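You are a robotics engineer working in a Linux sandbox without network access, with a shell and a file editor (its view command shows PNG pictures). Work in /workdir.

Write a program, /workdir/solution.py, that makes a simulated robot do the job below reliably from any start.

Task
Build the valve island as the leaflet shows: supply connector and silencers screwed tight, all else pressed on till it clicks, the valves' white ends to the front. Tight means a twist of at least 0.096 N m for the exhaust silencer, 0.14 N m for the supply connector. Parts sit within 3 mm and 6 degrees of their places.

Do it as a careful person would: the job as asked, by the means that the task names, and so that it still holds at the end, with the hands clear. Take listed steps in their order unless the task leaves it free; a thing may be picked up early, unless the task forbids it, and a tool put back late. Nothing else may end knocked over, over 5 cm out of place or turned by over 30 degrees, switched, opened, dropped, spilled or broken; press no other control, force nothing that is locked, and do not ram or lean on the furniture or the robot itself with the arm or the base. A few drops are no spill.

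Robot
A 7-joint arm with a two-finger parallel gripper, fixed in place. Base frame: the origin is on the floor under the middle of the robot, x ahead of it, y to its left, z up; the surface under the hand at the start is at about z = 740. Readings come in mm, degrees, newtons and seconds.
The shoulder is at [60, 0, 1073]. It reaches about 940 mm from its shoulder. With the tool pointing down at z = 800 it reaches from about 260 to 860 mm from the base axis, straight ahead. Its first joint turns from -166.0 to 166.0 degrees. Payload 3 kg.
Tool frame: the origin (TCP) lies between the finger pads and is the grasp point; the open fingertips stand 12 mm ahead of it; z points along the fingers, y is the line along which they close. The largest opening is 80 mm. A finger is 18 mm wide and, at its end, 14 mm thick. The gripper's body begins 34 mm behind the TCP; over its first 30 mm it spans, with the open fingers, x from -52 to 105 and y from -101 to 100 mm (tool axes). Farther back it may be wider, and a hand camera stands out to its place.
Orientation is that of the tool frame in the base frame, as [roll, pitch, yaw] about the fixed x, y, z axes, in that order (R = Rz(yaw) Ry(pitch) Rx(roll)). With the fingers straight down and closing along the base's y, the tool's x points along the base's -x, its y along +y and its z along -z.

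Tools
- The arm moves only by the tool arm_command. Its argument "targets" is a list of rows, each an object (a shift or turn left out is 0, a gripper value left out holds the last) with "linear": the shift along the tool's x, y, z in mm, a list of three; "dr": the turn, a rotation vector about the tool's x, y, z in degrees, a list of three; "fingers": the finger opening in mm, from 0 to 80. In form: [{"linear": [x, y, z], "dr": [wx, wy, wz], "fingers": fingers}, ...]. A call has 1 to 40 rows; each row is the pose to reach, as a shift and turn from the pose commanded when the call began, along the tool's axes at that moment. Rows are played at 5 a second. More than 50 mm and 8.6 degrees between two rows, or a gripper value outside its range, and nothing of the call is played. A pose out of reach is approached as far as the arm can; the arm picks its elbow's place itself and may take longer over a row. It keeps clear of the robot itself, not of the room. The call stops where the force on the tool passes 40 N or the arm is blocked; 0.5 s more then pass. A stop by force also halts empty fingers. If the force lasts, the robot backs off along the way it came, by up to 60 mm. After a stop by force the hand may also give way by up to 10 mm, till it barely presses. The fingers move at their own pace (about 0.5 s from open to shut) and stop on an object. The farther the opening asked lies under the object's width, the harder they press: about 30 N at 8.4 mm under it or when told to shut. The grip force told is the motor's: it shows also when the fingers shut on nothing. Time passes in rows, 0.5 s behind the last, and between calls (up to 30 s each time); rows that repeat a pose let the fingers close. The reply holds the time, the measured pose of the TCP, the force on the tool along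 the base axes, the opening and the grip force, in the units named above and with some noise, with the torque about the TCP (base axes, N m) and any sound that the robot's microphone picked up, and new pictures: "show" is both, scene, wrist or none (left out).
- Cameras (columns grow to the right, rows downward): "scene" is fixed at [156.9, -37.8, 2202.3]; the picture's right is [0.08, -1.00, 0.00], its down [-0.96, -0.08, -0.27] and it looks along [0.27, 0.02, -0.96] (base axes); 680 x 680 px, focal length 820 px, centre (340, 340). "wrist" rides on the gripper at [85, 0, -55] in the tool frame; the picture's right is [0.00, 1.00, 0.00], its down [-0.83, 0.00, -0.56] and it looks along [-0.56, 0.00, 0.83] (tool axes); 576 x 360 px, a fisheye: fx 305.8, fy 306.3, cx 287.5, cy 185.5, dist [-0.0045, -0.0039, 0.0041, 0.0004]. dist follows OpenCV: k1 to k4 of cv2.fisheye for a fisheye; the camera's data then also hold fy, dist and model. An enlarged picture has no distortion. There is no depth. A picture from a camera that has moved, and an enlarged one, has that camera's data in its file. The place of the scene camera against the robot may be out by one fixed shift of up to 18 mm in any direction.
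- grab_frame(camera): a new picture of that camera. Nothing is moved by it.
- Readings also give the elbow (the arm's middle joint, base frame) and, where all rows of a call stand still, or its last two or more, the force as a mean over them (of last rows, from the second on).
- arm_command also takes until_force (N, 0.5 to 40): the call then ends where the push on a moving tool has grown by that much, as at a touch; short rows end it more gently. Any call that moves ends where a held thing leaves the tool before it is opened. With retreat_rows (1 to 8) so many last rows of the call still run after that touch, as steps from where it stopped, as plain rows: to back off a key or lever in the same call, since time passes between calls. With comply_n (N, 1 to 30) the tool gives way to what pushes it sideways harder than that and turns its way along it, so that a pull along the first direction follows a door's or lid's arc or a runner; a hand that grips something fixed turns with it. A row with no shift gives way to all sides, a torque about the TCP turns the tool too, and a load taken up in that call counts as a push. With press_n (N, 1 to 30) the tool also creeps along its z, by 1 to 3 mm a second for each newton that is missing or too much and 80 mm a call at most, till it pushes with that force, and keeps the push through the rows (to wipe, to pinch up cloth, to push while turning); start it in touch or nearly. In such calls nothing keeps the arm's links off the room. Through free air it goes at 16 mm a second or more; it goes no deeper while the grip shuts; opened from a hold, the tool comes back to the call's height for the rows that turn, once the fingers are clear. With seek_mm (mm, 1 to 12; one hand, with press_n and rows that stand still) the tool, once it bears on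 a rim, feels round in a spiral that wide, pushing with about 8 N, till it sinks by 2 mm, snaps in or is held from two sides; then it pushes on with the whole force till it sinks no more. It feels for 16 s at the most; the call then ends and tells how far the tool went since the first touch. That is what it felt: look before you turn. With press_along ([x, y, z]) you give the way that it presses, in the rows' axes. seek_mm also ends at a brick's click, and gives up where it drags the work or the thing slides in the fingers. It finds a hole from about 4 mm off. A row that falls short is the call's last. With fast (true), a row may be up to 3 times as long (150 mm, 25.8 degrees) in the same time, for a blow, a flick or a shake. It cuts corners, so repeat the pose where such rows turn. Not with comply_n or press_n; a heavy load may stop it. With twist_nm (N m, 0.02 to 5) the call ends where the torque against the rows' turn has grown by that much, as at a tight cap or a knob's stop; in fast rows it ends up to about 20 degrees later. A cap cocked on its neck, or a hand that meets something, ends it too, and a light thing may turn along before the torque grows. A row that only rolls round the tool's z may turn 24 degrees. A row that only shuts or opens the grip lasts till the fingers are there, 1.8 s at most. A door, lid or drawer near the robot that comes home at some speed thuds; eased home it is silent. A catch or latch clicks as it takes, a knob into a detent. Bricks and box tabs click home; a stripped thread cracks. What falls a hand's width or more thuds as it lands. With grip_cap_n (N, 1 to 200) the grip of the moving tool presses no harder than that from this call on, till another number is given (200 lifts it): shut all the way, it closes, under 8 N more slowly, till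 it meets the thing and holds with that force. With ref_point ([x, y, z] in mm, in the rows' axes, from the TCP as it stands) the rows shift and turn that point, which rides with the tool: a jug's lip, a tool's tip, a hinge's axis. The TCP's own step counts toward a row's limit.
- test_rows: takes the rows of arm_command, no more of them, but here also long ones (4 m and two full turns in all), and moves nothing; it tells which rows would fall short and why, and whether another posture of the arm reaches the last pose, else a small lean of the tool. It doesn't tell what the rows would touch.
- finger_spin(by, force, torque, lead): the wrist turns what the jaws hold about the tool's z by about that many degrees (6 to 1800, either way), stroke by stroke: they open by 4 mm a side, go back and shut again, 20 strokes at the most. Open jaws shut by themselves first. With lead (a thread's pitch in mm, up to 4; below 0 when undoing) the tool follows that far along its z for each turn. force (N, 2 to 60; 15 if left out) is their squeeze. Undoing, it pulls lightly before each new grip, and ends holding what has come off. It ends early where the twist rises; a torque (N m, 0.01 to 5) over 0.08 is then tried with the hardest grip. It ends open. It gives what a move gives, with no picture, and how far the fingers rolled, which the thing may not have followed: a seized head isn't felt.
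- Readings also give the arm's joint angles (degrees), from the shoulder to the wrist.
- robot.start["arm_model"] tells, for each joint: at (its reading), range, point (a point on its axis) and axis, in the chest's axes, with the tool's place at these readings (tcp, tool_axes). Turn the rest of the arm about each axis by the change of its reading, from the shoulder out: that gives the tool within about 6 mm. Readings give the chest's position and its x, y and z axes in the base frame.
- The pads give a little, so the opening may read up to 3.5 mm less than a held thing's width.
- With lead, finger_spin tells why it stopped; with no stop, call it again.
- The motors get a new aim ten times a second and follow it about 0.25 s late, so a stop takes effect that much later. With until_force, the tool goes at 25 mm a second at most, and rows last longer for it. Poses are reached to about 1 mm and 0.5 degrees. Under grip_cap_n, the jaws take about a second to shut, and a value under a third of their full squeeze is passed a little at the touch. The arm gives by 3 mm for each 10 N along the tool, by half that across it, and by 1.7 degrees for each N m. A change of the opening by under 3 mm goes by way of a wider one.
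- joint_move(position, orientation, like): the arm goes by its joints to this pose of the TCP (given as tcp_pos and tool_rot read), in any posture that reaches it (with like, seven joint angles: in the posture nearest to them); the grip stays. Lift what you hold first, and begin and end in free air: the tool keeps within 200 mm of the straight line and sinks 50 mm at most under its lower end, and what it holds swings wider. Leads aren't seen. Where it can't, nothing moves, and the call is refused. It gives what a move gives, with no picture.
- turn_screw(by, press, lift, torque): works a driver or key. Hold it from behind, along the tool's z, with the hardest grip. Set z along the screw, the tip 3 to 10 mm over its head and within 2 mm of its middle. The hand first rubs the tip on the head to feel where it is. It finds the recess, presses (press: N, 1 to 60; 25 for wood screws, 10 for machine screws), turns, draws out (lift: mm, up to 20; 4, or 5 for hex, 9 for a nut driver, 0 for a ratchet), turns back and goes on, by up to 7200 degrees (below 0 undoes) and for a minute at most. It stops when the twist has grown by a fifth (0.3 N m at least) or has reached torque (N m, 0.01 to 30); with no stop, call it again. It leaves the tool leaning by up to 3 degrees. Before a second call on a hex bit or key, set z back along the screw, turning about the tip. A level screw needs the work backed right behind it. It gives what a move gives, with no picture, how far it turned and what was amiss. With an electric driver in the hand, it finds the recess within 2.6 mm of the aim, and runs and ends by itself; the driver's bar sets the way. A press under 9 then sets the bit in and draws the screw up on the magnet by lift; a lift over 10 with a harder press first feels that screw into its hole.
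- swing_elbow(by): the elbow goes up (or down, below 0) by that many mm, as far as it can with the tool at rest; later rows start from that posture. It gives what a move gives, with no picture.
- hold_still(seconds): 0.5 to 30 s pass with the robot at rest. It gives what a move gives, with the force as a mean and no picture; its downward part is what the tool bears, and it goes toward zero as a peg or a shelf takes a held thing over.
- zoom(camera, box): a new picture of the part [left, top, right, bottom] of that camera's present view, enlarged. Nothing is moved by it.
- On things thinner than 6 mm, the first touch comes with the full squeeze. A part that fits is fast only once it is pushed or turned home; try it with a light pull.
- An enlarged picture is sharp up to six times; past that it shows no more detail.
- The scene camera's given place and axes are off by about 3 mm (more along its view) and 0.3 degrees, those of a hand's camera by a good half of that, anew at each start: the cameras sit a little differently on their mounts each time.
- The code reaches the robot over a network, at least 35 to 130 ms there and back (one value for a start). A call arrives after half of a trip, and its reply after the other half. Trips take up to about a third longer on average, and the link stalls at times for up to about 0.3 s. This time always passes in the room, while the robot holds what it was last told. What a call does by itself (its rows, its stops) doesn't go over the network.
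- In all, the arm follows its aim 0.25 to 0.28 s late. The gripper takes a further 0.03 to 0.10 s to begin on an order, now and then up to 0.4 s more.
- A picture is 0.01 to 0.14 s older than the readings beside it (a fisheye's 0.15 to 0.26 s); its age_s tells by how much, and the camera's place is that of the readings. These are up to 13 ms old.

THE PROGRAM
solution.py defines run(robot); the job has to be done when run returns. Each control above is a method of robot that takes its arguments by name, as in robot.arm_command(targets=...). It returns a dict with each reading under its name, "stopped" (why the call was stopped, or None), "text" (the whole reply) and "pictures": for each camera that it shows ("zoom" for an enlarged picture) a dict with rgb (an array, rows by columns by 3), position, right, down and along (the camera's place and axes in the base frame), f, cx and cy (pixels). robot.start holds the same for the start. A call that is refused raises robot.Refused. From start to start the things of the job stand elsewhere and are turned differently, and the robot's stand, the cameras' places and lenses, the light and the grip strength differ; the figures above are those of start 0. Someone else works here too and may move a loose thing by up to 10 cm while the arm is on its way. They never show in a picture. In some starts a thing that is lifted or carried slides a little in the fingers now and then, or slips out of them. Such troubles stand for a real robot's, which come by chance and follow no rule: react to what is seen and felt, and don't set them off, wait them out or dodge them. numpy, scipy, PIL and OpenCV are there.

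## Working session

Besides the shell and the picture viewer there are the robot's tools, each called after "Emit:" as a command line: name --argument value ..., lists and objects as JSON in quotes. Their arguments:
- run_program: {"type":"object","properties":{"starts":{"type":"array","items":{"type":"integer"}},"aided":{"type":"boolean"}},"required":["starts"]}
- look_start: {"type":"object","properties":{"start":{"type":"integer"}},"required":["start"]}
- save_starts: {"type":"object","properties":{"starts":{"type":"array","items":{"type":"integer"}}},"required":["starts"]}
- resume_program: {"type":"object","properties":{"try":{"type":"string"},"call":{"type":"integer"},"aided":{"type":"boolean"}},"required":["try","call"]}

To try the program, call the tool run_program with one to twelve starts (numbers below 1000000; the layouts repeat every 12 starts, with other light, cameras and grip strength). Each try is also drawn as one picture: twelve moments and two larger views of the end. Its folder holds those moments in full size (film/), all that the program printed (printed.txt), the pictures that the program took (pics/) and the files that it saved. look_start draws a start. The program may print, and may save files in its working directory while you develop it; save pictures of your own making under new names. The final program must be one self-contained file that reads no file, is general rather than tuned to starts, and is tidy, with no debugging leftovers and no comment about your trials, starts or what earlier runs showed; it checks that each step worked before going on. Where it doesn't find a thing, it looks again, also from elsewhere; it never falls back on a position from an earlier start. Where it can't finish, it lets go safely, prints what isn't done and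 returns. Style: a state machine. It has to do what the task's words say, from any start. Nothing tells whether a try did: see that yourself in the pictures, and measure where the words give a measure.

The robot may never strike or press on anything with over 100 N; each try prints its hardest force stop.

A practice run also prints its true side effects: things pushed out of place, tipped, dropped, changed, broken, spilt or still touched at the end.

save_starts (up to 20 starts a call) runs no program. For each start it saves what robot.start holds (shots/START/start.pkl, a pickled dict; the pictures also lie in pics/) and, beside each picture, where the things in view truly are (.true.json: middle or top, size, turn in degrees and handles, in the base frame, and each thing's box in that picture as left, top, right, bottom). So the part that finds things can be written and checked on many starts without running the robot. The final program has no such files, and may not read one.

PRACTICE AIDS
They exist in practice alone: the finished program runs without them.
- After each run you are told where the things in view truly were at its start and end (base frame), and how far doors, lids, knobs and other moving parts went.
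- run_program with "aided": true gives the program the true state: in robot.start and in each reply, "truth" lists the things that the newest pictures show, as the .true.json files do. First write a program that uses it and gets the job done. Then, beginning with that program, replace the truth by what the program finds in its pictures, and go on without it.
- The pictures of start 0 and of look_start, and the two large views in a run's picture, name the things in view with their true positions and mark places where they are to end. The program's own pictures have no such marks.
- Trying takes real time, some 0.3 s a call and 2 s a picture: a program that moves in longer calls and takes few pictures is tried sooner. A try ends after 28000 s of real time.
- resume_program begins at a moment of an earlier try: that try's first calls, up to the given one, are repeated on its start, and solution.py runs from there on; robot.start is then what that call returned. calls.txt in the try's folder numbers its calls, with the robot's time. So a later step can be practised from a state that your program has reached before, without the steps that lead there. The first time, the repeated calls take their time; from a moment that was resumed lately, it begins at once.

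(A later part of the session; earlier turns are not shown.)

```bash
cd /workdir; cat dev/src/10_geo.py dev/src/20_parts.py dev/src/30_cam.py
```

```text
import itertools
import math
from dataclasses import dataclass, replace

import cv2
import numpy as np
from numpy.linalg import inv, norm
from scipy.ndimage import map_coordinates
from scipy.optimize import least_squares
from scipy.spatial import ConvexHull
from scipy.spatial.transform import Rotation


# ---------------------------------------------------------------- poses (4 x 4 matrices; mm and degrees)

def shift(x=0.0, y=0.0, z=0.0):
    pose = np.eye(4)
    pose[:3, 3] = x, y, z
    return pose


def turn(x=0.0, y=0.0, z=0.0):
    """The turn by this rotation vector."""
    pose = np.eye(4)
    pose[:3, :3] = cv2.Rodrigues(np.radians(np.array([x, y, z], float)))[0]
    return pose


def nudge(six):
    return shift(*six[:3]) @ turn(*six[3:])


def rotvec(pose):
    return Rotation.from_matrix(pose[:3, :3]).as_rotvec(degrees=True)


def moved(pose, points):
    return np.asarray(points, float) @ pose[:3, :3].T + pose[:3, 3]


def placed(pose, point):
    """The same attitude at another point."""
    pose = pose.copy()
    pose[:3, 3] = point
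    return pose


def unit(vectors):
    return vectors / np.maximum(norm(vectors, axis=-1, keepdims=True), 1e-9)


def angle(a, b):
    return math.degrees(math.acos(np.clip(unit(np.asarray(a, float)) @ unit(np.asarray(b, float)), -1, 1)))


def bearing(vector):
    return math.degrees(math.atan2(vector[1], vector[0]))


def wrap(degrees, middle=0.0):
    return (degrees - middle + 180) % 360 - 180 + middle


def swing(a, b):
    """The least turn that takes direction a to direction b."""
    axis = np.cross(a, b)
    if norm(axis) < 1e-6:
        axis = np.cross(a, [0.6, 0.8, 0.0])
    return turn(*unit(axis) * angle(a, b))


UP = np.array([0.0, 0.0, 1.0])
DOWN = np.diag([-1.0, 1.0, -1.0, 1.0])


def tool_at(point, heading, lean=0.0):
    """Fingers down, the camera looking along the heading; a positive lean raises the camera."""
    return shift(*point) @ turn(z=heading) @ DOWN @ turn(y=lean)


def split(tool):
    """A tool's attitude as its slant (a level rotation vector) and its heading."""
    slant = swing(-UP, tool[:3, 2])
    return rotvec(slant), bearing(-(slant.T @ tool)[:3, 0])



# ---------------------------------------------------------------- the parts

class Solid:
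    """A convex piece of one colour, with points strung along its edges."""

    def __init__(self, colour, corners):
        hull = ConvexHull(corners)
        self.colour, self.corners = colour, np.array(corners, float)
        self.planes = np.unique(hull.equations.round(5), axis=0)
        edges = []
        for face, others in enumerate(hull.neighbors):
            for k, other in enumerate(others):
                normals = hull.equations[[face, other], :3]
                if other > face and normals[0] @ normals[1] < 0.9999:
                    a, b = self.corners[np.delete(hull.simplices[face], k)]
                    count = int(norm(b - a) / 1.5 + 0.5)
                    edges += [[a + (b - a) * (i + 0.5) / count, unit(b - a), *normals] for i in range(count)]
        self.edges = np.array(edges)

    def hides(self, points, eye):
        """Which of the points lie behind this piece."""
        above = points @ self.planes[:, :3].T + self.planes[:, 3] + 0.15
        rate = (eye - points) @ self.planes[:, :3].T
        share = -above / np.where(abs(rate) < 1e-9, 1e-9, rate)
        return np.where(rate < -1e-9, share, 0).max(1) < np.where(rate >= -1e-9, share, 1).min(1)


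def block(colour, back, front, width, height, bevel=0.5):
    spans = np.array([[back, front], [-width / 2, width / 2], [0, height]], float)
    return Solid(colour, [corner for axis in np.eye(3) for corner in
                          itertools.product(*spans + np.outer(1 - axis, [bevel, -bevel]))])


def drum(colour, *rings, sides=24, x=0.0):
    """A round or six-sided piece through rings given as (height, diameter)."""
    turns = np.arange(sides) * 2 * math.pi / sides
    return Solid(colour, [[x + d / 2 * math.cos(t), d / 2 * math.sin(t), z] for z, d in rings for t in turns])


def slab(colour, height, *dots):
    return [block('white', -24, -18.9, 18, height - 0.2), block(colour, -18.9, 24, 18, height - 0.2),
            *(drum('yellow', (height - 0.2, 5.9), (height + 0.7, 5.9), sides=12, x=x) for x in dots)]


@dataclass(eq=False)
class Kind:
    """A kind of part. Its frame lies at its foot, z up; a white end is toward -x."""
    name: str
    colour: str
    height: float
    symmetry: int           # the turn about z after which it looks the same; 0 for any
    pieces: list
    patch: tuple            # the least and the most of its colour that a picture shows (square mm)
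    grip: float             # the TCP's height over its foot when held
    flank: tuple            # from where to where over its foot the pads may lie
    faces: list             # how it can be gripped: the tool's headings, the width, the face's half breadth
    entry: float            # the foot's height over the manifold where it first can touch
    twist: float = 0.0      # the torque to screw it tight with (N m); 0 if it is pressed on
    mark: tuple = ()        # a bright dot on its top or a dark hole in its foot, if its shape does not tell which is which
    rolls: tuple = (0,)     # the turns about x after which its shape is the same

    def __post_init__(self):
        self.corners = np.concatenate([piece.corners for piece in self.pieces])
        self.centre = np.array([0, 0, self.height / 2])
        self.boxy = self.symmetry >= 180

    def attitudes(self):
        """The ways in which it can rest, in groups, the likeliest first."""
        def spun(rests, span=360):
            return [turn(z=yaw) @ rest for rest in rests for yaw in range(0, max(span, 1), 15)]

        def tipped(*angles):
            ways = {0: [0], 60: [0, 30], 180: [0, 90], 360: [0, 90, 180, 270]}[self.symmetry]
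            return spun([turn(x=tilt) @ turn(z=way) for tilt in angles for way in ways])

        return [spun([turn()], self.symmetry), tipped(20) if self.boxy else [],
                tipped(90) + spun([turn(x=180)], self.symmetry), tipped(42, 64, 118)]


ALL_ROUND = range(0, 360, 15)
SLAB_FACES = [((0, 180), 18, 23), ((90, 270), 48, 8)]
CONNECTOR = Kind('supply connector', 'blue', 40, 60, [
    drum('metal', (0, 11), (1.5, 13), (10, 13)), drum('metal', (10, 26.6), (28, 26.6), sides=6),
    drum('metal', (28, 20), (36, 20)), drum('blue', (36, 19), (39.4, 19), (40, 18))],
    patch=(35, 700), grip=26, flank=(10, 28), faces=[(range(0, 360, 60), 23, 5)], entry=0, twist=0.2)
SILENCER = Kind('exhaust silencer', 'brown', 45, 60, [
    drum('brown', (0, 8.6), (1, 10), (9.4, 10)), drum('brown', (9.4, 19.8), (15, 19.8), sides=6),
    drum('brown', (15, 18), (42.6, 18), (45, 14.4))],
    patch=(150, 3000), grip=34, flank=(16, 42), faces=[(ALL_ROUND, 18, 0)], entry=0, twist=0.14)
COVER = Kind('blanking cover', 'green', 18, 360, slab('green', 18),
             patch=(250, 3000), grip=20, flank=(1, 17), faces=SLAB_FACES, entry=6,
             mark=(6, 0, 0), rolls=(0, 90, 180, 270))
SINGLE = Kind('single valve', 'blue', 32, 360, slab('blue', 32, -11.5),
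              patch=(480, 9000), grip=27, flank=(1, 31), faces=SLAB_FACES, entry=6,
              mark=(-11.5, 0, 32.4), rolls=(0, 180))
DOUBLE = Kind('double valve', 'red', 38, 360, slab('red', 38, -11.5, 17),
              patch=(400, 9000), grip=32, flank=(1, 37), faces=SLAB_FACES, entry=6,
              mark=(-11.5, 0, 38.4), rolls=(0, 180))
COIL = Kind('solenoid coil', 'black', 34, 180, [
    block('black', -12, 12, 18, 33.4, 1.2), drum('yellow', (33.4, 6.9), (34.7, 6.9), sides=12)],
    patch=(220, 9000), grip=32, flank=(1, 32), faces=[((0, 180), 18, 10), ((90, 270), 24, 7)], entry=7,
    mark=(0, 0, 34.3), rolls=(0, 180))
FITTING = Kind('hose fitting', 'red', 31, 0, [
    drum('brown', (0, 7.7), (1, 8.7), (10, 8.7)), drum('white', (10, 14), (27.2, 14), (28, 13)),
    drum('red', (28, 13), (30.5, 13), (31, 12))],
    patch=(18, 400), grip=25, flank=(10, 30), faces=[(ALL_ROUND, 14, 0)], entry=0)
KINDS = [DOUBLE, SINGLE, COVER, SILENCER, COIL, CONNECTOR, FITTING]     # the larger of a colour first


class Thing:
    """A part at a pose; its score tells how well the pictures bear that out."""

    def __init__(self, kind, pose, score=1.0):
        self.kind, self.pose, self.score = kind, pose, score
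        self.failures = 0

    @property
    def centre(self):
        return moved(self.pose, self.kind.centre)

    @property
    def tilt(self):
        return angle(self.pose[:3, 2], UP)

    @property
    def lowest(self):
        return moved(self.pose, self.kind.corners)[:, 2].min()

    @property
    def twins(self):
        """The part in all the poses that have this outline."""
        middle = shift(*self.kind.centre)
        return [Thing(self.kind, self.pose @ middle @ turn(x=roll) @ inv(middle), self.score) for roll in self.kind.rolls]

    @property
    def mark(self):
        """Where its mark is, and which way that faces."""
        return moved(self.pose, self.kind.mark), self.pose[:3, 2] * (1 if self.kind.mark[2] else -1)

# ---------------------------------------------------------------- pictures

MOUNT = shift(85, 0, -55) @ turn(y=-34.2) @ turn(z=90)      # the hand camera in the tool frame
FRAME, FRAME_MIDDLE, FRAME_FOCUS = (576, 360), np.array([287.5, 185.5]), 306.0


def ramp(values, zero, one):
    return np.clip((values - zero) / (one - zero), 0, 1)


def fingers(gap):
    """The two fingers' pads and shanks, in the tool frame."""
    def piece(side, *rings):
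        return Solid('', [[x, side * (gap / 2 + y), z] for z, half, near, far in rings
                          for x in (-half, half) for y in (near, far)])
    return [piece(side, *rings) for side in (-1, 1) for rings in (
        [(12.5, 9.5, -0.3, 13), (-9, 9.5, -0.3, 17)], [(-8, 10, 2, 17), (-24, 11, 9, 29), (-40, 12, 9, 29)])]


class View:
    """One enlarged picture of the hand camera, with the tool's pose and opening at that time."""

    def __init__(self, picture, tool, gap, mount):
        self.rgb = picture['rgb']
        self.focus = picture['f']
        self.middle = np.array([picture['cx'], picture['cy']]) - 0.5
        self.tool, self.gap = tool, gap
        self.remount(mount)

    def remount(self, mount):
        self.camera = self.tool @ mount
        self.eye = self.camera[:3, 3]

    def develop(self, table):
        """Tells how much each pixel is of each colour, judged against the table's colour."""
        self.level = cv2.GaussianBlur(self.rgb.astype(np.float32), (0, 0), 0.7) / np.float32(table)
        log = np.log(self.level + 0.05)
        red, blue, light = log[..., 0] - log[..., 1], log[..., 2] - log[..., 1], self.level.max(2)
        plain = ramp(abs(red), 0.25, 0.15)
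        self.colour = {
            'red': ramp(red, 0.3, 0.55) * ramp(blue, -0.6, -0.4),
            'blue': ramp(blue, 0.25, 0.45) * ramp(red, 0.25, 0.05),
            'green': ramp(red, -0.18, -0.35) * ramp(blue, 0.1, -0.05),
            'brown': ramp(blue, -0.18, -0.35) * ramp(red, 0.0, 0.1) * ramp(red, 0.5, 0.35),
            'yellow': ramp(blue, -0.3, -0.6) * ramp(light, 0.4, 0.6),
            'black': plain * ramp(light, 0.48, 0.3) * ramp(blue, 0.19, 0.12) * ramp(blue, -0.3, -0.15),
            'white': plain * ramp(light, 0.45, 0.65) * ramp(blue, 0.03, 0.06) * ramp(blue, 0.18, 0.14),
            'slate': plain * ramp(light, 0.9, 0.75) * ramp(blue, 0.11, 0.15) * ramp(blue, 0.3, 0.25)}
        self.clear = 1 - self.cover([moved(self.tool, piece.corners) for piece in fingers(self.gap)], 3)
        return self

    def cover(self, hulls, grow=0):
        """The mask of these convex bodies, each given by its corners."""
        mask = np.zeros(self.rgb.shape[:2], np.uint8)
        for corners in hulls:
            if self.depth(corners).max() > 0:
                outline = np.clip(self.project(corners), -3e4, 3e4).round().astype(np.int32)
                cv2.fillConvexPoly(mask, cv2.convexHull(outline), 1)
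        return cv2.dilate(mask, np.ones((2 * grow + 1,) * 2))

    def scale(self, point):
        """Pixels to the mm at this point."""
        return self.focus / max(self.depth(point), 1.0)

    def sees(self, point, radius=0.0):
        pixel = self.project(point)
        return bool(self.depth(point) > 20 and self.shows(pixel, radius * self.scale(point))
                    and self.clear[int(pixel[1]), int(pixel[0])])

    def depth(self, points):
        return (np.asarray(points, float) - self.eye) @ self.camera[:3, 2]

    def project(self, points):
        local = (np.asarray(points, float) - self.eye) @ self.camera[:3, :3]
        return local[..., :2] / np.maximum(local[..., 2:], 1.0) * self.focus + self.middle

    def onto(self, pixels, height):
        """Where the rays through these pixels meet a level plane."""
        flat = (np.asarray(pixels, float) - self.middle) / self.focus
        rays = np.concatenate([flat, np.ones_like(flat[..., :1])], -1) @ self.camera[:3, :3].T
        return self.eye + rays * (height - self.eye[2]) / np.minimum(rays[..., 2:], -1e-3)

    def shows(self, pixels, border=0):
        return ((pixels >= border) & (pixels <= np.array(self.rgb.shape[1::-1]) - 1 - border)).all(-1)


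def sample(image, pixels):
    """The image's values at these pixels (any array of x, y pairs)."""
    flat = pixels.reshape(-1, pixels.shape[-2], 2).astype(np.float32)
    values = cv2.remap(image, flat[..., 0], flat[..., 1], cv2.INTER_LINEAR, borderMode=cv2.BORDER_REPLICATE)
    return values.reshape(pixels.shape[:-1] + image.shape[2:])


def zoom_box(tool, point, radius):
    """The square of the fisheye frame that holds a ball round the point."""
    local = moved(inv(tool @ MOUNT), point)
    centre = FRAME_MIDDLE + unit(local[:2]) * math.radians(angle(local, UP)) * FRAME_FOCUS
    half = np.clip(FRAME_FOCUS * math.atan(radius / norm(local)), 44, FRAME[1] / 2)
    centre = np.clip(centre, half, np.array(FRAME) - half)
    return [int(round(v)) for v in (*(centre - half), *(centre + half))]
```

```bash
cd /workdir; cat dev/src/35_man.py dev/src/40_see.py
```

```text
# ---------------------------------------------------------------- finding the manifold

PITCH, PAD = 34.0, np.array([46.0, 16.0])
STATIONS = [2 * PITCH, PITCH, 0.0, -PITCH, -2 * PITCH]      # across the manifold, stations 1 to 5
DECK = 30.0                                                 # the manifold's top over the table


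def greenness(view):
    rgb = cv2.GaussianBlur(view.rgb.astype(np.float32), (0, 0), 0.7)
    return (rgb[..., 1] - np.maximum(rgb[..., 0], rgb[..., 2] * 0.9)) / (rgb[..., 1] + 8)


def spot_manifold(view, height):
    """The manifold's pose from its row of green seals and the dark sockets behind them, or None.

    Its frame lies on the middle seal, x to the back and y to the supply port."""
    green = (greenness(view) > 0.2).astype(np.uint8)
    grey = view.rgb.astype(np.float32).mean(2)
    count, _, stats, centres = cv2.connectedComponentsWithStats(green)
    blobs = [view.onto(centres[k], height) for k in range(1, count) if stats[k, 4] > 60]
    inside = np.array([[x, y + side, 0] for y in STATIONS for x in (-18, 0, 19) for side in (-5, 5)])
    beside = np.array([[x, y + side, 0] for y in STATIONS for x in (-18, 0, 19) for side in (-15, 15)])
    sockets = np.array([[x, y + side, 4] for y in STATIONS for x in (33, 40, 47) for side in (-11, 11)])
    best, found = 0.7, None
    for a, b in itertools.permutations(blobs, 2):
        steps = round(norm(b - a) / PITCH)
        if not 2 <= steps <= 4 or abs(norm(b - a) / steps - PITCH) > 3:
            continue
        for first in range(5 - steps):
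            pose = shift(*(a + b) / 2) @ turn(z=bearing(b - a) - 90) @ shift(y=(2 - first - steps / 2) * PITCH)
            seen = [view.project(moved(pose, points)) for points in (inside, beside, sockets, sockets * [-1, 1, 1])]
            if not view.shows(seen[0]).all():
                continue
            score = sample(green, seen[0]).mean() - sample(green, seen[1]).mean()
            if score > best and sample(grey, seen[2]).mean() < sample(grey, seen[3]).mean():
                best, found = score, pose
    return found


def seal_outline():
    """Points on the seals' edges and the outward directions there, in the manifold's frame."""
    points, normals = [], []
    for y, side in itertools.product(STATIONS, (-1, 1)):
        for t in np.linspace(-0.42, 0.42, 8):
            points.append([t * PAD[0], y + side * PAD[1] / 2, 0])
            normals.append([0, side, 0])
        for t in np.linspace(-0.35, 0.35, 5):
            points.append([side * PAD[0] / 2, y + t * PAD[1], 0])
            normals.append([side, 0, 0])
    return np.array(points), np.array(normals, float)


def seal_edges(view, points, normals, reach):
    """Where the picture shows those edges: which were found, their pixels and their normals."""
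    pixels = view.project(points)
    along = unit(view.project(points + 0.1 * np.cross(normals, UP)) - pixels)
    across = along[:, ::-1] * [1, -1]
    across *= np.sign(((view.project(points + 0.1 * normals) - pixels) * across).sum(1))[:, None]
    steps = np.arange(-reach, reach + 0.1, 0.25)
    lines = pixels[:, None] + across[:, None] * steps[:, None]
    level = cv2.GaussianBlur(view.rgb.astype(np.float32).mean(2), (0, 0), 0.8)
    rise = np.gradient(map_coordinates(level, [lines[..., 1], lines[..., 0]], mode='nearest'), axis=1)
    green = sample(greenness(view), np.stack([lines - 3 * across[:, None], lines + 3 * across[:, None]]))
    rise *= (green[0] > 0.15) & (green[1] < 0.15)
    peak = rise.argmax(1)
    good = view.shows(lines, 3).all(1) & (rise.max(1) > 0.8) & (peak > 0) & (peak < len(steps) - 1)
    return good, pixels + across * steps[peak, None], across


def calibrate(views, manifold, felt=False):
    """Fits the camera's mount and the manifold's pose to the seals' edges in all views.

    Returns both and the median miss in pixels. A height that was felt is kept."""
    points, normals = seal_outline()
    priors = np.array([0.1, 0.1, 0.1, 0.3, 0.3, 0.3, 0.01, 0.01, 0.01, 0.01, 0.01])

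    def unpack(x):
        for view in views:
            view.remount(MOUNT @ nudge(x[:6]))
        pose = manifold @ shift(x[6], x[7], 0 if felt else x[8]) @ turn(z=x[9])
        return pose, moved(pose, points + normals * x[10])

    def misses(x):
        world = unpack(x)[1]
        return np.concatenate([((view.project(world) - pixels) * across).sum(1)[good]
                               for view, (good, pixels, across) in zip(views, edges)] + [x * priors])

    x = np.zeros(11)
    for reach in (18, 12, 6, 3, 3):
        pose, world = unpack(x)
        edges = [seal_edges(view, world, normals @ pose[:3, :3].T, reach) for view in views]
        fit = least_squares(misses, x, loss='cauchy', f_scale=reach / 8)
        x = fit.x
    enough = sum(good.sum() > 30 for good, _, _ in edges) >= 3
    return MOUNT @ nudge(x[:6]), unpack(x)[0], np.median(abs(fit.fun)) if enough else math.inf



# ---------------------------------------------------------------- finding parts

SURE = 0.48     # the score from which a part counts as seen
PLAIN = 0.6     # the score from which its pose is trusted without a wider search
MARKED = 0.2    # the contrast from which its mark does


def outline(kind, eye):
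    """The points of a part's pieces that an eye (in the part's frame) sees on their outlines."""
    found = []
    for piece in kind.pieces:
        facing = ((eye - piece.edges[:, :1]) * piece.edges[:, 2:]).sum(2) > 0
        creased = ((piece.edges[:, 2] * piece.edges[:, 3]).sum(1) < 0.6) & (piece.colour == 'metal')
        edges = piece.edges[(facing[:, 0] != facing[:, 1]) | creased & facing[:, 0]]
        for other in kind.pieces:
            if other is not piece:
                edges = edges[~other.hides(edges[:, 0], eye)]
        if len(edges):
            found.append((piece, edges))
    return found


def find_edges(view, kind, pose, reach):
    """Looks across the part's outlines for its edges, so many pixels either way.

    Returns the outline's points, the pixels found for them, the normals there and how sure each is."""
    steps = np.arange(-reach - 3, reach + 3.1, 0.5)
    rows = [np.zeros((0, 8))]
    for piece, edges in outline(kind, moved(inv(pose), view.eye)):
        pixels = view.project(moved(pose, edges[:, 0]))
        across = unit(view.project(moved(pose, edges[:, 0] + 0.1 * edges[:, 1])) - pixels)[:, ::-1] * [1, -1]
        across *= np.sign(((pixels - view.project(moved(pose, piece.corners.mean(0)))) * across).sum(1))[:, None]
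        lines = pixels[:, None] + across[:, None] * steps[:, None]
        level = sample(view.level, lines)
        rise = norm(level[:, 2:] - level[:, :-2], axis=2)
        before, here, after = rise[:, 4:-6], rise[:, 5:-5], rise[:, 6:-4]
        merit = here / (here + 0.03) * (here >= before) * (here > after) / (1 + (steps[6:-6] / reach) ** 2)
        if piece.colour in view.colour:
            member = sample(view.colour[piece.colour], lines)
            inner, outer = (member[:, :-12] + member[:, 2:-10]) / 2, (member[:, 12:] + member[:, 10:-2]) / 2
            merit *= 0.1 + 0.9 * inner * (1 - 0.85 * outer)
        else:
            merit *= 0.4 * here / (here + 0.03)
        at = np.arange(len(lines)), merit.argmax(1)
        offset = steps[6:-6][at[1]] + 0.25 * (after - before)[at] / np.maximum((2 * here - after - before)[at], 1e-6)
        seen = view.shows(pixels, 4) & (sample(view.clear, lines[:, [4, len(steps) // 2, -5]]).min(1) > 0)
        rows.append(np.column_stack([edges[:, 0], pixels + across * offset[:, None], across, merit[at]])[seen])
    rows = np.concatenate(rows)
    return rows[:, :3], rows[:, 3:5], rows[:, 5:7], rows[:, 7]


def fit_edges(views, kind, pose, slack, reaches=(5.0, 3.0, 1.5, 0.8), frame=None):
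    """Moves the part till its outlines lie on the pictures' edges.

    The slack is how far (mm, degrees) it may well be off, along the axes of the frame (else the base's).
    Returns the pose and the mean sureness of the edges that then fit."""
    centre = moved(pose, kind.centre)
    frame = shift(*centre) if frame is None else frame
    within = inv(frame) @ pose
    slack, x, support = np.array(slack, float), np.zeros(6), 0.0

    def misses(x):
        moved_pose = frame @ nudge(x * slack) @ within
        return np.concatenate([((view.project(moved(moved_pose, points)) - pixels) * across).sum(1)
                               for view, (points, pixels, across, _) in zip(views, edges)])

    for reach in reaches:
        spans = [max(2, round(reach * view.scale(centre))) for view in views]
        edges = [find_edges(view, kind, frame @ nudge(x * slack) @ within, span) for view, span in zip(views, spans)]
        sure = np.concatenate([found[3] for found in edges])
        widths = np.concatenate([np.full(len(found[3]), span / 3) for found, span in zip(edges, spans)])
        if len(sure) < 10:
            return pose, 0.0
        slopes = np.column_stack([(misses(x + 0.01 * step) - misses(x)) / 0.01 for step in np.eye(6)])
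        for widen in (3, 2, 1.4, 1, 1):
            miss = misses(x)
            weights = sure / (1 + (miss / widths / widen) ** 2) ** 2 / (2 * widths) ** 2
            x -= np.linalg.solve((slopes.T * weights) @ slopes + np.eye(6), (slopes.T * weights) @ miss + x)
        support = np.mean(sure * (abs(misses(x)) < 1.5 * widths))
    return frame @ nudge(x * slack) @ within, support


def stencils(view, kind, pose, origin, zoom, size):
    """Masks of the part's colours as the view would show them, and a band round its own colour."""
    eye = moved(inv(pose), view.eye)
    axis = 0 if kind.symmetry == 360 else 2

    def order(piece):
        if piece.colour == 'yellow':
            return 1.0 if eye[2] > kind.height else -math.inf
        return -abs(eye[axis] - np.clip(eye[axis], piece.corners[:, axis].min(), piece.corners[:, axis].max()))

    names = sorted({piece.colour for piece in kind.pieces})
    labels = np.zeros((size, size), np.uint8)
    for piece in sorted(kind.pieces, key=order):
        corners = ((view.project(moved(pose, piece.corners)) - origin) * zoom + size // 2) * 16
        cv2.fillConvexPoly(labels, cv2.convexHull(corners.astype(np.int32)), names.index(piece.colour) + 1, shift=4)
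    masks = {name: np.float32(labels == k + 1) for k, name in enumerate(names) if name != 'metal'}
    inner = cv2.dilate(masks[kind.colour], np.ones((3, 3)))
    return masks, cv2.dilate(inner, cv2.getStructuringElement(cv2.MORPH_ELLIPSE, (7, 7))) - inner


class Matcher:
    """Scores how well a part's colours would fit one view, anywhere within a radius of a point."""
    GRAIN, SIZE = 0.8, 101      # mm to the pixel, and the stencils' width

    def __init__(self, view, kind, point, radius):
        self.view, self.kind = view, kind
        self.zoom = 1 / (self.GRAIN * view.scale(point))
        self.origin, self.half = view.project(point), self.SIZE // 2 + int(1.3 * radius / self.GRAIN)
        warp = np.column_stack([np.eye(2) * self.zoom, self.half - self.origin * self.zoom])
        self.maps = {name: cv2.warpAffine(view.colour[name] * view.clear, warp, (2 * self.half + 1,) * 2)
                     for name in {piece.colour for piece in kind.pieces} - {'metal'}}

    def scores(self, pose, centres):
        """The fit of the part in this attitude, with its centre at each of these points."""
        middle = self.view.project(moved(pose, self.kind.centre))
        masks, band = stencils(self.view, self.kind, pose, middle, self.zoom, self.SIZE)
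        areas = {name: mask.sum() for name, mask in masks.items() if mask.sum() > 3 and name != 'yellow'}
        if self.kind.colour not in areas:
            return np.zeros(centres.shape[:-1])
        total = sum(area ** 0.5 for area in areas.values())
        kernels = {name: masks[name] / (area ** 0.5 * total) for name, area in areas.items()}
        kernels[self.kind.colour] -= 0.7 * band / band.sum()
        if 'yellow' in masks:
            far = cv2.erode(1 - masks['yellow'], np.ones((3, 3))) * masks[self.kind.colour]
            kernels['yellow'] = 0.1 * masks['yellow'] / max(masks['yellow'].sum(), 20) - 0.004 * far
        fits = sum(cv2.matchTemplate(self.maps[name], np.float32(kernel), cv2.TM_CCORR)
                   for name, kernel in kernels.items())
        return sample(fits, (self.view.project(centres) - self.origin) * self.zoom + self.half - self.SIZE // 2)


def likeness(views, thing):
    """How well the part's colours fit the views where it is said to be (0 to 1)."""
    return float(np.mean([Matcher(view, thing.kind, thing.centre, 2).scores(thing.pose, thing.centre[None])[0]
                          for view in views]))


def settle(views, kind, pose, ground):
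    """Refines a rough pose. A part that is all but level is taken to be so, and to rest on the ground if it nearly does."""
    pose, support = fit_edges(views, kind, pose, [4, 4, 4, 8, 8, 8])
    rests = np.concatenate([np.eye(3), -np.eye(3)])
    down = pose[:3, :3] @ rests[(rests @ pose[2, :3]).argmax()]
    if angle(down, UP) < (2.5 if kind.boxy else 6):
        centre = moved(pose, kind.centre)
        pose = shift(*centre) @ swing(down, UP) @ shift(*-centre) @ pose
        above = Thing(kind, pose).lowest - ground
        resting = abs(above) < 2
        pose, support = fit_edges(views, kind, shift(z=-above * resting) @ pose,
                                  [2, 2, 0.1 if resting else 2, 0.01, 0.01, 4], (1.5, 0.8))
    thing = Thing(kind, pose)
    thing.score = 0.6 * likeness(views, thing) + 0.6 * support
    return thing


def rough_poses(views, kind, point, radius, attitudes, grid):
    """The best fits of the part's colours among these attitudes, resting on any point of the grid."""
    matchers = [Matcher(view, kind, point, radius) for view in views]
    found = []
    for attitude in attitudes:
        pose = attitude @ shift(*-kind.centre)
        centres = grid - UP * Thing(kind, pose).lowest
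        scores = sum(matcher.scores(shift(*point) @ pose, centres) for matcher in matchers) / len(views)
        scores -= 0.002 * (centres[..., 2] - centres[..., 2].min())
        found.append((scores.max(), shift(*centres.reshape(-1, 3)[scores.argmax()]) @ pose))
    found.sort(key=lambda entry: -entry[0])
    poses = []
    for score, pose in found:
        alike = sum(angle(pose[:3, 2], other[:3, 2]) < 35 for other in poses)
        if score > max(0.2, found[0][0] - (0.12 if kind.boxy else 0.25)) and alike < (4 if kind.boxy else 2):
            poses.append(pose)
    return poses[:8]


def locate(views, kind, point, ground, radius=22):
    """The likeliest pose of such a part within the radius of the point, as a Thing."""
    span = np.arange(-radius, radius + 1)
    heights = ground + np.array([0, 5, 9, 18, DECK, DECK + 6])
    grid = np.stack(np.meshgrid(point[0] + span, point[1] + span, heights), -1).reshape(len(span), -1, 3)
    best = Thing(kind, shift(*point), 0.0)
    for rank, attitudes in enumerate(kind.attitudes()):
        bar = best.score + 0.03 * (rank > 0)
        for pose in rough_poses(views, kind, point, radius + 15, attitudes, grid):
            thing = settle(views, kind, pose, ground)
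            if thing.score > max(bar, best.score) and thing.lowest > ground - 4:
                best = thing
        if best.score > 0.8:
            break
    return best


def mark_contrast(views, thing):
    """How plainly the part's mark stands out where it should be; None if no view faces it."""
    point, normal = thing.mark
    circle = np.array([moved(turn(z=spin), [1, 0, 0]) for spin in range(0, 360, 20)]) @ thing.pose[:3, :3].T
    found = []
    for view in views:
        if angle(view.eye - point, normal) < 66 and view.sees(point, 8):
            spot, ring = (np.median(sample(view.level[..., 1], view.project(point + radius * circle))) for radius in (1.2, 6))
            found.append(math.log((spot + 0.03) / (ring + 0.03)) * (1 if thing.kind.mark[2] else -1))
    return max(found, default=None)


def right_way_up(views, thing):
    """Of the poses with the part's outline, the one that its mark bears out best, else the most upright."""
    def evidence(twin):
        contrast = mark_contrast(views, twin)
        return (0 if contrast is None else 1 if contrast > MARKED else -1) - twin.tilt / 360

    return max(thing.twins, key=evidence) if thing.kind.mark else thing


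def pad_frame(tool):
    """The tool's frame, turned about the line of the pads till its z points as far up as it can."""
    up = unit(UP - tool[:3, 1] * tool[2, 1])
    frame = tool.copy()
    frame[:3, :3] = np.column_stack([np.cross(tool[:3, 1], up), tool[:3, 1], up])
    return frame


def way_out(tool):
    """Upward, along the pads."""
    return pad_frame(tool)[:3, 2]


def slide_of(view, thing):
    """How far a held part has slid down between the pads, and how well its outline then meets the picture's edges."""
    slides = np.arange(-1, 20, 0.5)
    edges = np.concatenate([edges for _, edges in outline(thing.kind, moved(inv(thing.pose), view.eye))])
    points = moved(thing.pose, edges[:, 0]) - slides[:, None, None] * way_out(view.tool)
    pixels = view.project(points)
    across = unit(view.project(points + 0.1 * edges[:, 1] @ thing.pose[:3, :3].T) - pixels)[..., ::-1] * [1, -1]
    log = cv2.GaussianBlur(np.log(view.level + 0.05), (0, 0), 1.0)
    levels = [sample(log, pixels + step * across) for step in (-3.5, -1.5, 0.5, -0.5, 1.5, 3.5)]
    rise = np.max([norm(after - before, axis=-1) for before, after in zip(levels[:3], levels[3:])], 0)
    weights = sample(view.clear, pixels) * across[..., 1] ** 2
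    fits = (weights * rise / (rise + 0.15)).sum(1) / (weights.sum(1) + 2) + 0.03 * (abs(slides) <= 1)
    return slides[fits.argmax()], fits.max()
```

```bash
cd /workdir; cat dev/src/45_room.py; cat dev/lg.sh dev/sum.sh dev/pp.py
```

```text
# ---------------------------------------------------------------- what stands on the table

class Box:
    def __init__(self, pose, *spans):
        spans = np.array(spans, float)
        self.pose, self.half = pose @ shift(*spans.mean(1)), np.ptp(spans, axis=1) / 2

    @property
    def corners(self):
        return moved(self.pose, list(itertools.product(*zip(-self.half, self.half))))

    def crossed(self, a, b):
        """Whether the straight line between the two points passes through the box."""
        a, b = moved(inv(self.pose), [a, b])
        shares = (np.array([-self.half, self.half]) - a) / np.where(abs(b - a) < 1e-6, 1e-6, b - a)
        return max(shares.min(0).max(), 0) < min(shares.max(0).min(), 1)


def bounds(thing):
    return Box(thing.pose, *zip(thing.kind.corners.min(0), thing.kind.corners.max(0)))


def clearance(boxes, others):
    """The least gap between two sets of boxes; below 0 where they overlap."""
    a, b = np.array([box.pose for box in boxes])[:, None], np.array([box.pose for box in others])[None]
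    axes_a, axes_b = np.broadcast_arrays(a[..., :3, :3].swapaxes(2, 3), b[..., :3, :3].swapaxes(2, 3))
    crossed = np.cross(axes_a[:, :, :, None], axes_b[:, :, None]).reshape(len(boxes), len(others), 9, 3)
    crossed = np.where(norm(crossed, axis=3, keepdims=True) > 0.01, unit(crossed), UP)
    axes = np.concatenate([axes_a, axes_b, crossed], 2)
    gaps = abs(axes @ (a - b)[..., :3, 3:])
    gaps -= abs(axes @ a[..., :3, :3]) @ np.array([box.half for box in boxes])[:, None, :, None]
    gaps -= abs(axes @ b[..., :3, :3]) @ np.array([box.half for box in others])[None, :, :, None]
    return float(gaps.max(2).min())


class Room:
    """The manifold, the leaflet, the trays and the parts, as last seen."""
    LEAFLET_WIDTH, LEAFLET_HEIGHT, LEAFLET_LEAN = 420.0, 300.0, 18.0
    TRAY_FLOOR = 5.0
    BEHIND, ASIDE = 450.0, 635.0    # the hand keeps within this much of the manifold: walls may stand beyond

    def __init__(self, manifold):
        self.manifold = manifold
        self.table = manifold[2, 3] - DECK
        self.top = Box(shift(z=self.table), (-2000, 2000), (-2000, 2000), (-50, -0.6))
        self.walls = [Box(manifold, (self.BEHIND, 900), (-900, 900), (-DECK, 900))]
        self.walls += [Box(manifold, (-900, 900), (side * self.ASIDE, side * 900), (-DECK, 900)) for side in (-1, 1)]
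        self.body = Box(manifold, (-57, 60), (-147, 147), (-DECK, 0))
        self.feet = Box(manifold, (-57, 60), (-166, 166), (-DECK, 7 - DECK))
        self.sockets = Box(manifold, (25, 55), (-81, 81), (0, 6))
        self.leaflet, self.trays = [], []
        self.loose, self.fitted = [], []

    def obstacles(self, near=None, but=None):
        """All as boxes, the table first; of the parts only those near a point, if one is given."""
        things = [bounds(thing) for thing in self.loose + self.fitted
                  if thing is not but and (near is None or norm(thing.centre - near) < 220)]
        return [self.top, self.body, self.feet, self.sockets] + self.walls + self.leaflet + self.trays + things

    def free_spots(self, thing):
        """Open places on the table within easy reach, the best first."""
        obstacles, spots = self.obstacles(but=thing)[1:], []
        for x, y in itertools.product(range(-240, 100, 20), range(-400, 401, 20)):
            spot = moved(self.manifold, [x, y, -DECK])
            out = norm((spot - SHOULDER)[:2])
            if 340 < out < 640:
                gap = clearance([Box(placed(self.manifold, spot), (-1, 1), (-1, 1), (0, 60))], obstacles)
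                if gap > 50:
                    edge = max(0, -x - 150) + max(0, abs(y) - 300)
                    spots.append((max(0, 110 - gap) + 0.3 * abs(out - 500) + 0.6 * edge
                                  + 0.08 * norm(spot - thing.centre), spot))
        spots.sort(key=lambda entry: entry[0])
        best = []
        for _, spot in spots:
            if all(norm(spot - other) > 80 for other in best):
                best.append(spot)
        return best

    def plan_view(self, views, images, height, cell):
        """The mean of the views' images as they fall on a level plane, on a grid in the manifold's frame."""
        grid = np.stack(np.meshgrid(np.arange(-400, 400, cell), np.arange(-650, 650, cell), height - DECK,
                                    indexing='ij'), -1)[:, :, 0]
        points = moved(self.manifold, grid)
        total = count = 0
        for view, image in zip(views, images):
            pixels = view.project(points)
            seen = view.shows(pixels) * sample(view.clear * (1 - view.cover([self.body.corners], 2)), pixels)
            total, count = total + seen * sample(image, pixels), count + seen
        return np.float32(total / np.maximum(count, 1)), grid

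    def find_leaflet(self, views):
        """Its foot is the nearest long straight line on the table behind the manifold."""
        edges = []
        for view in views:
            step = cv2.morphologyEx(np.log(view.level[..., 1] + 0.05), cv2.MORPH_GRADIENT, np.ones((3, 3)))
            patches = np.maximum(view.colour['slate'], view.colour['black'])
            patches = cv2.dilate(cv2.erode(patches, np.ones((5, 5))), np.ones((17, 17)))
            edges.append(np.float32((step > 0.07) & (patches < 0.5)))
        image, grid = self.plan_view(views, edges, 0, 2.0)
        middle, lines = (image.shape[1] / 2, image.shape[0] / 2), []
        for yaw in np.arange(-25, 25.1, 0.5):
            turned = cv2.warpAffine(image, cv2.getRotationMatrix2D(middle, -yaw, 1), image.shape[::-1])
            share = cv2.blur(turned, (int(self.LEAFLET_WIDTH / 2), 1), borderType=cv2.BORDER_CONSTANT)
            lines += [(share[row].max(), yaw, grid[row, share[row].argmax()]) for row in range(len(share))
                      if grid[row, 0, 0] > 70 and share[row].max() > 0.6]
        if not lines:
            return False
        nearest = min(foot[0] for _, _, foot in lines)
        _, yaw, foot = max((line for line in lines if line[2][0] < nearest + 6), key=lambda line: line[0])
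        pose = self.manifold @ turn(z=yaw) @ shift(*foot) @ turn(y=self.LEAFLET_LEAN)
        half = self.LEAFLET_WIDTH / 2 + 8
        self.leaflet = [Box(pose, (-5, 60), (-half, half), (0, self.LEAFLET_HEIGHT))]
        return True

    def find_trays(self, views):
        """The wide grey patch is the valves' shallow tray, any other a rack."""
        images = [view.colour['slate'] * (1 - view.cover([box.corners for box in self.leaflet])) for view in views]
        self.trays = []
        for height, shallow in ((8, True), (18, False)):
            image, grid = self.plan_view(views, images, height, 2.0)
            mask = cv2.morphologyEx(np.uint8(image > 0.4), cv2.MORPH_OPEN, np.ones((3, 3)))
            for contour in cv2.findContours(mask, cv2.RETR_EXTERNAL, cv2.CHAIN_APPROX_SIMPLE)[0]:
                corners = grid[contour[:, 0, 1], contour[:, 0, 0], :2]
                middle, size, yaw = cv2.minAreaRect(np.float32(corners))
                if not 80 < min(size) <= max(size) < 300 or (max(size) > 208) != shallow:
                    continue
                pose = self.manifold @ shift(*middle, -DECK) @ turn(z=yaw)
                x, y = np.array(size) / 2 + 1.5
                if shallow:
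                    self.trays += [Box(pose, xs, ys, (0, height)) for side in (-1, 1) for xs, ys in (
                        ((side * (x - 7), side * x), (-y, y)), ((-x, x), (side * (y - 7), side * y)))]
                self.trays.append(Box(pose, (-x, x), (-y, y), (0, self.TRAY_FLOOR if shallow else height)))

    def fixed_colours(self, view, colour):
        """The mask of what has this colour and is no loose part."""
        hulls = [box.corners for box in self.leaflet] + [bounds(thing).corners for thing in self.fitted]
        if colour in ('green', 'brown'):
            hulls += [Box(self.manifold, (-24, 24), (y - 9, y + 9), (0, 6 if colour == 'brown' else 0)).corners
                      for y in STATIONS]
        if colour == 'black':
            foot = np.array([[x, y, z] for x in (-57, 60) for y, z in ((146, 0), (146, -DECK), (166, 5 - DECK), (166, -DECK))])
            hulls += [self.sockets.corners] + [moved(self.manifold, foot * [1, side, 1]) for side in (-1, 1)]
        return view.cover(hulls, 2)

    def ground(self, point):
        """The height of the table at this place, or of the shallow tray's floor."""
        inside = any(box.half[2] < 3 and (abs(moved(inv(box.pose), point))[:2] < box.half[:2] - 15).all() for box in self.trays)
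        return self.table + self.TRAY_FLOOR * inside

    def on_manifold(self, thing):
        return self.body.crossed(thing.centre, thing.centre - 200 * UP)

    def credible(self, thing, others):
        """Whether the part was seen well enough, in a place that nothing else fills."""
        return (thing.score >= SURE and not self.body.crossed(thing.centre, thing.centre + UP)
                and all(norm(thing.centre - other.centre) > 11 for other in others))

    def find_parts(self, views, known=(), lost=None):
        """All loose parts that the views show, beyond those known. A smaller patch will do for a kind that is lost."""
        found = list(known)
        tried = []
        for kind in KINDS:
            patches = []
            for view in views:
                mask = np.uint8(view.colour[kind.colour] > 0.5) * view.clear * (1 - self.fixed_colours(view, kind.colour))
                if kind is COIL:
                    mask = cv2.morphologyEx(mask, cv2.MORPH_OPEN, np.ones((5, 5)))
                count, labels, stats, _ = cv2.connectedComponentsWithStats(mask)
                patches += [(view, np.argwhere(labels == k)[:, ::-1]) for k in range(1, count) if stats[k, 4] > 15]
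            for view, pixels in sorted(patches, key=lambda patch: -len(patch[1])):
                for _ in range(3):
                    explained = view.cover([bounds(thing).corners for thing in found], 3)
                    pixels = pixels[explained[pixels[:, 1], pixels[:, 0]] == 0]
                    if not len(pixels):
                        break
                    point = view.onto(pixels[norm(pixels - pixels.mean(0), axis=1).argmin()], self.table + 22)
                    area = len(pixels) / view.scale(point) ** 2
                    if not kind.patch[0] * (0.35 if kind is lost else 1) < area < kind.patch[1] or not self.in_reach(point) \
                            or any(kind is other and norm(point - spot) < 8 for other, spot in tried):
                        break
                    tried.append((kind, point))
                    showing = sorted((other for other in views if other.sees(point, 12)), key=lambda other: -other.scale(point))
                    thing = locate(showing[:3], kind, point, self.ground(point)) if showing else None
                    if not thing or not self.credible(thing, found + self.fitted):
                        break
                    found.append(thing)
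        return found[len(known):]

    def update(self, views, sure=None, lost=None):
        """Takes in new pictures: drops the parts that they plainly don't show, and adds those that are new."""
        def gone(thing):
            if sure and norm(thing.centre - sure.centre) < 11:
                return True
            around = self.obstacles(thing.centre, thing)[1:]
            showing = [view for view in views if view.sees(thing.centre, 25)
                       and not any(box.crossed(thing.centre, view.eye) for box in around)]
            return bool(showing) and max(likeness([view], thing) for view in showing) < 0.3

        self.loose = [thing for thing in self.loose if not gone(thing)] + ([sure] if sure else [])
        self.loose += self.find_parts(views, self.loose, lost)

    @staticmethod
    def in_reach(point):
        return 200 < norm((point - SHOULDER)[:2]) < 930
# usage: lg.sh run from to
awk -v a=$2 -v b=$3 '$1+0>=a && $1+0<=b' runs/$1/printed.txt | grep -v '^ *$' | sed 's/stopped in row/row/; s/the force on the tool changed by as much as was aske*d*/touch/; s/, /,/g; s/  */ /g; s/ -> /->/' | uniq -f1 | cut -c1-${4:-230}
python3 dev/st.py $1 "${2:-FAULT|INSP|noplan|DROP|recov|let_go|search|unscr|NOT|SLID}" | sed -E 's/ r[0-9.]+ \[/ [/g; s/\.0//g; s/\[RELAY w([0-9]+)[^l]*l([0-9]+)\]/R\1l\2/g; s/\[w([0-9]+)[^l]*l([0-9]+)\]/S\1l\2/g; s/recover[0-9]+ let_go[0-9]+/lost/g; s/search[0-9]+/srch/g; s/DROP[0-9]+ lost srch/D/g' | tr '\n' '|' | sed "s/|$1/\n$1/g; s/|  */|/g"
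import sys,glob,re
for d in sorted(glob.glob(f'runs/{sys.argv[1]}_*')):
    out=[]; state=''; step=''
    for l in open(d+'/printed.txt'):
        m=re.search(r'next_step -> (\w+).*=== (\w+) \w+ .*?(\w+) try',l)
        if m: state=m[1]; step=m[2][:3]+m[3][:1]
        if ' > ' in l:
            h=l.split('|')[2].strip()
            if 'pop' in h: out.append(f"{'POP'*h.count('pop')}@{step}{'f' if state=='feel_top' else ''}")
            if state=='feel_top' and 'snap' in h: out.append('re:'+step)
    print(d[5:],' '.join(out))
```

```bash
cd /workdir; python3 dev/pp.py 019; grep -n "pop" runs/019_start111/printed.txt | cut -c1-200; grep -n "pop" runs/018_start74/printed.txt | cut -c1-200
```

```text
019_start100 POP@sol2 re:sol1 POP@sol5 re:sol4
019_start101 POP@sol2 re:sol1 POP@sol5 re:sol4 POP@hos2 re:hos1
019_start102 POP@sol2 re:sol1 POP@sol5 re:sol4
019_start103 POP@sol2 re:sol1 POP@sol5 re:sol4 POP@hos2 re:hos1
019_start104 POP@sol2 re:sol1 POP@sol5 re:sol4 POP@hos5 re:hos4
019_start105 POP@sol2 re:sol1 POP@sol5 re:sol4 POP@hos2 re:hos1 POP@hos5 re:hos4
019_start106 POPPOP@sol2 re:sol1 re:sol2 POP@sol5 re:sol4
019_start107 POP@sol2 re:sol1 POP@sol5 re:sol4
019_start108 POP@sol2 re:sol1 POP@sol5 re:sol4
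019_start109 POP@sol2 re:sol1 POP@sol5 re:sol4
019_start110 POP@sol2 POP@sol2 re:sol1 re:sol2 POP@sol5 re:sol4
019_start111 POP@sol2 re:sol1 POP@sol1f re:sol1 POP@sol5 POP@hos5 re:hos4
151:   822    > arm_ {} |  | pop | p [532.0, 495.6, 801.7] F [0.3, -0.6, -0.2] T [0.0, -0.02, -0.01] gap 19.3 
165:   862    > arm_ {} |  | pop | p [507.9, 520.4, 851.5] F [0.0, 0.2, 0.0] T [-0.02, -0.02, 0.0] gap 0.3 
201:   959    > arm_ {} |  | pop | p [604.8, 423.5, 802.4] F [0.2, -0.1, 0.2] T [-0.02, 0.0, 0.03] gap 20.1 
264:  1130    > arm_ {} |  | pop | p [546.9, 365.5, 784.4] F [0.5, 0.2, 0.6] T [0.02, 0.02, 0.01] gap 19.5 
222:   986    > arm_ {} |  | pop | p [496.5, 531.1, 802.9] F [0.8, -0.5, 0.3] T [0.0, -0.02, -0.01] gap 19.7 
274:  1127    > arm_ {} |  | pop | p [568.0, 458.3, 801.4] F [0.0, -0.2, 0.3] T [-0.02, -0.04, 0.03] gap 19.2 
```

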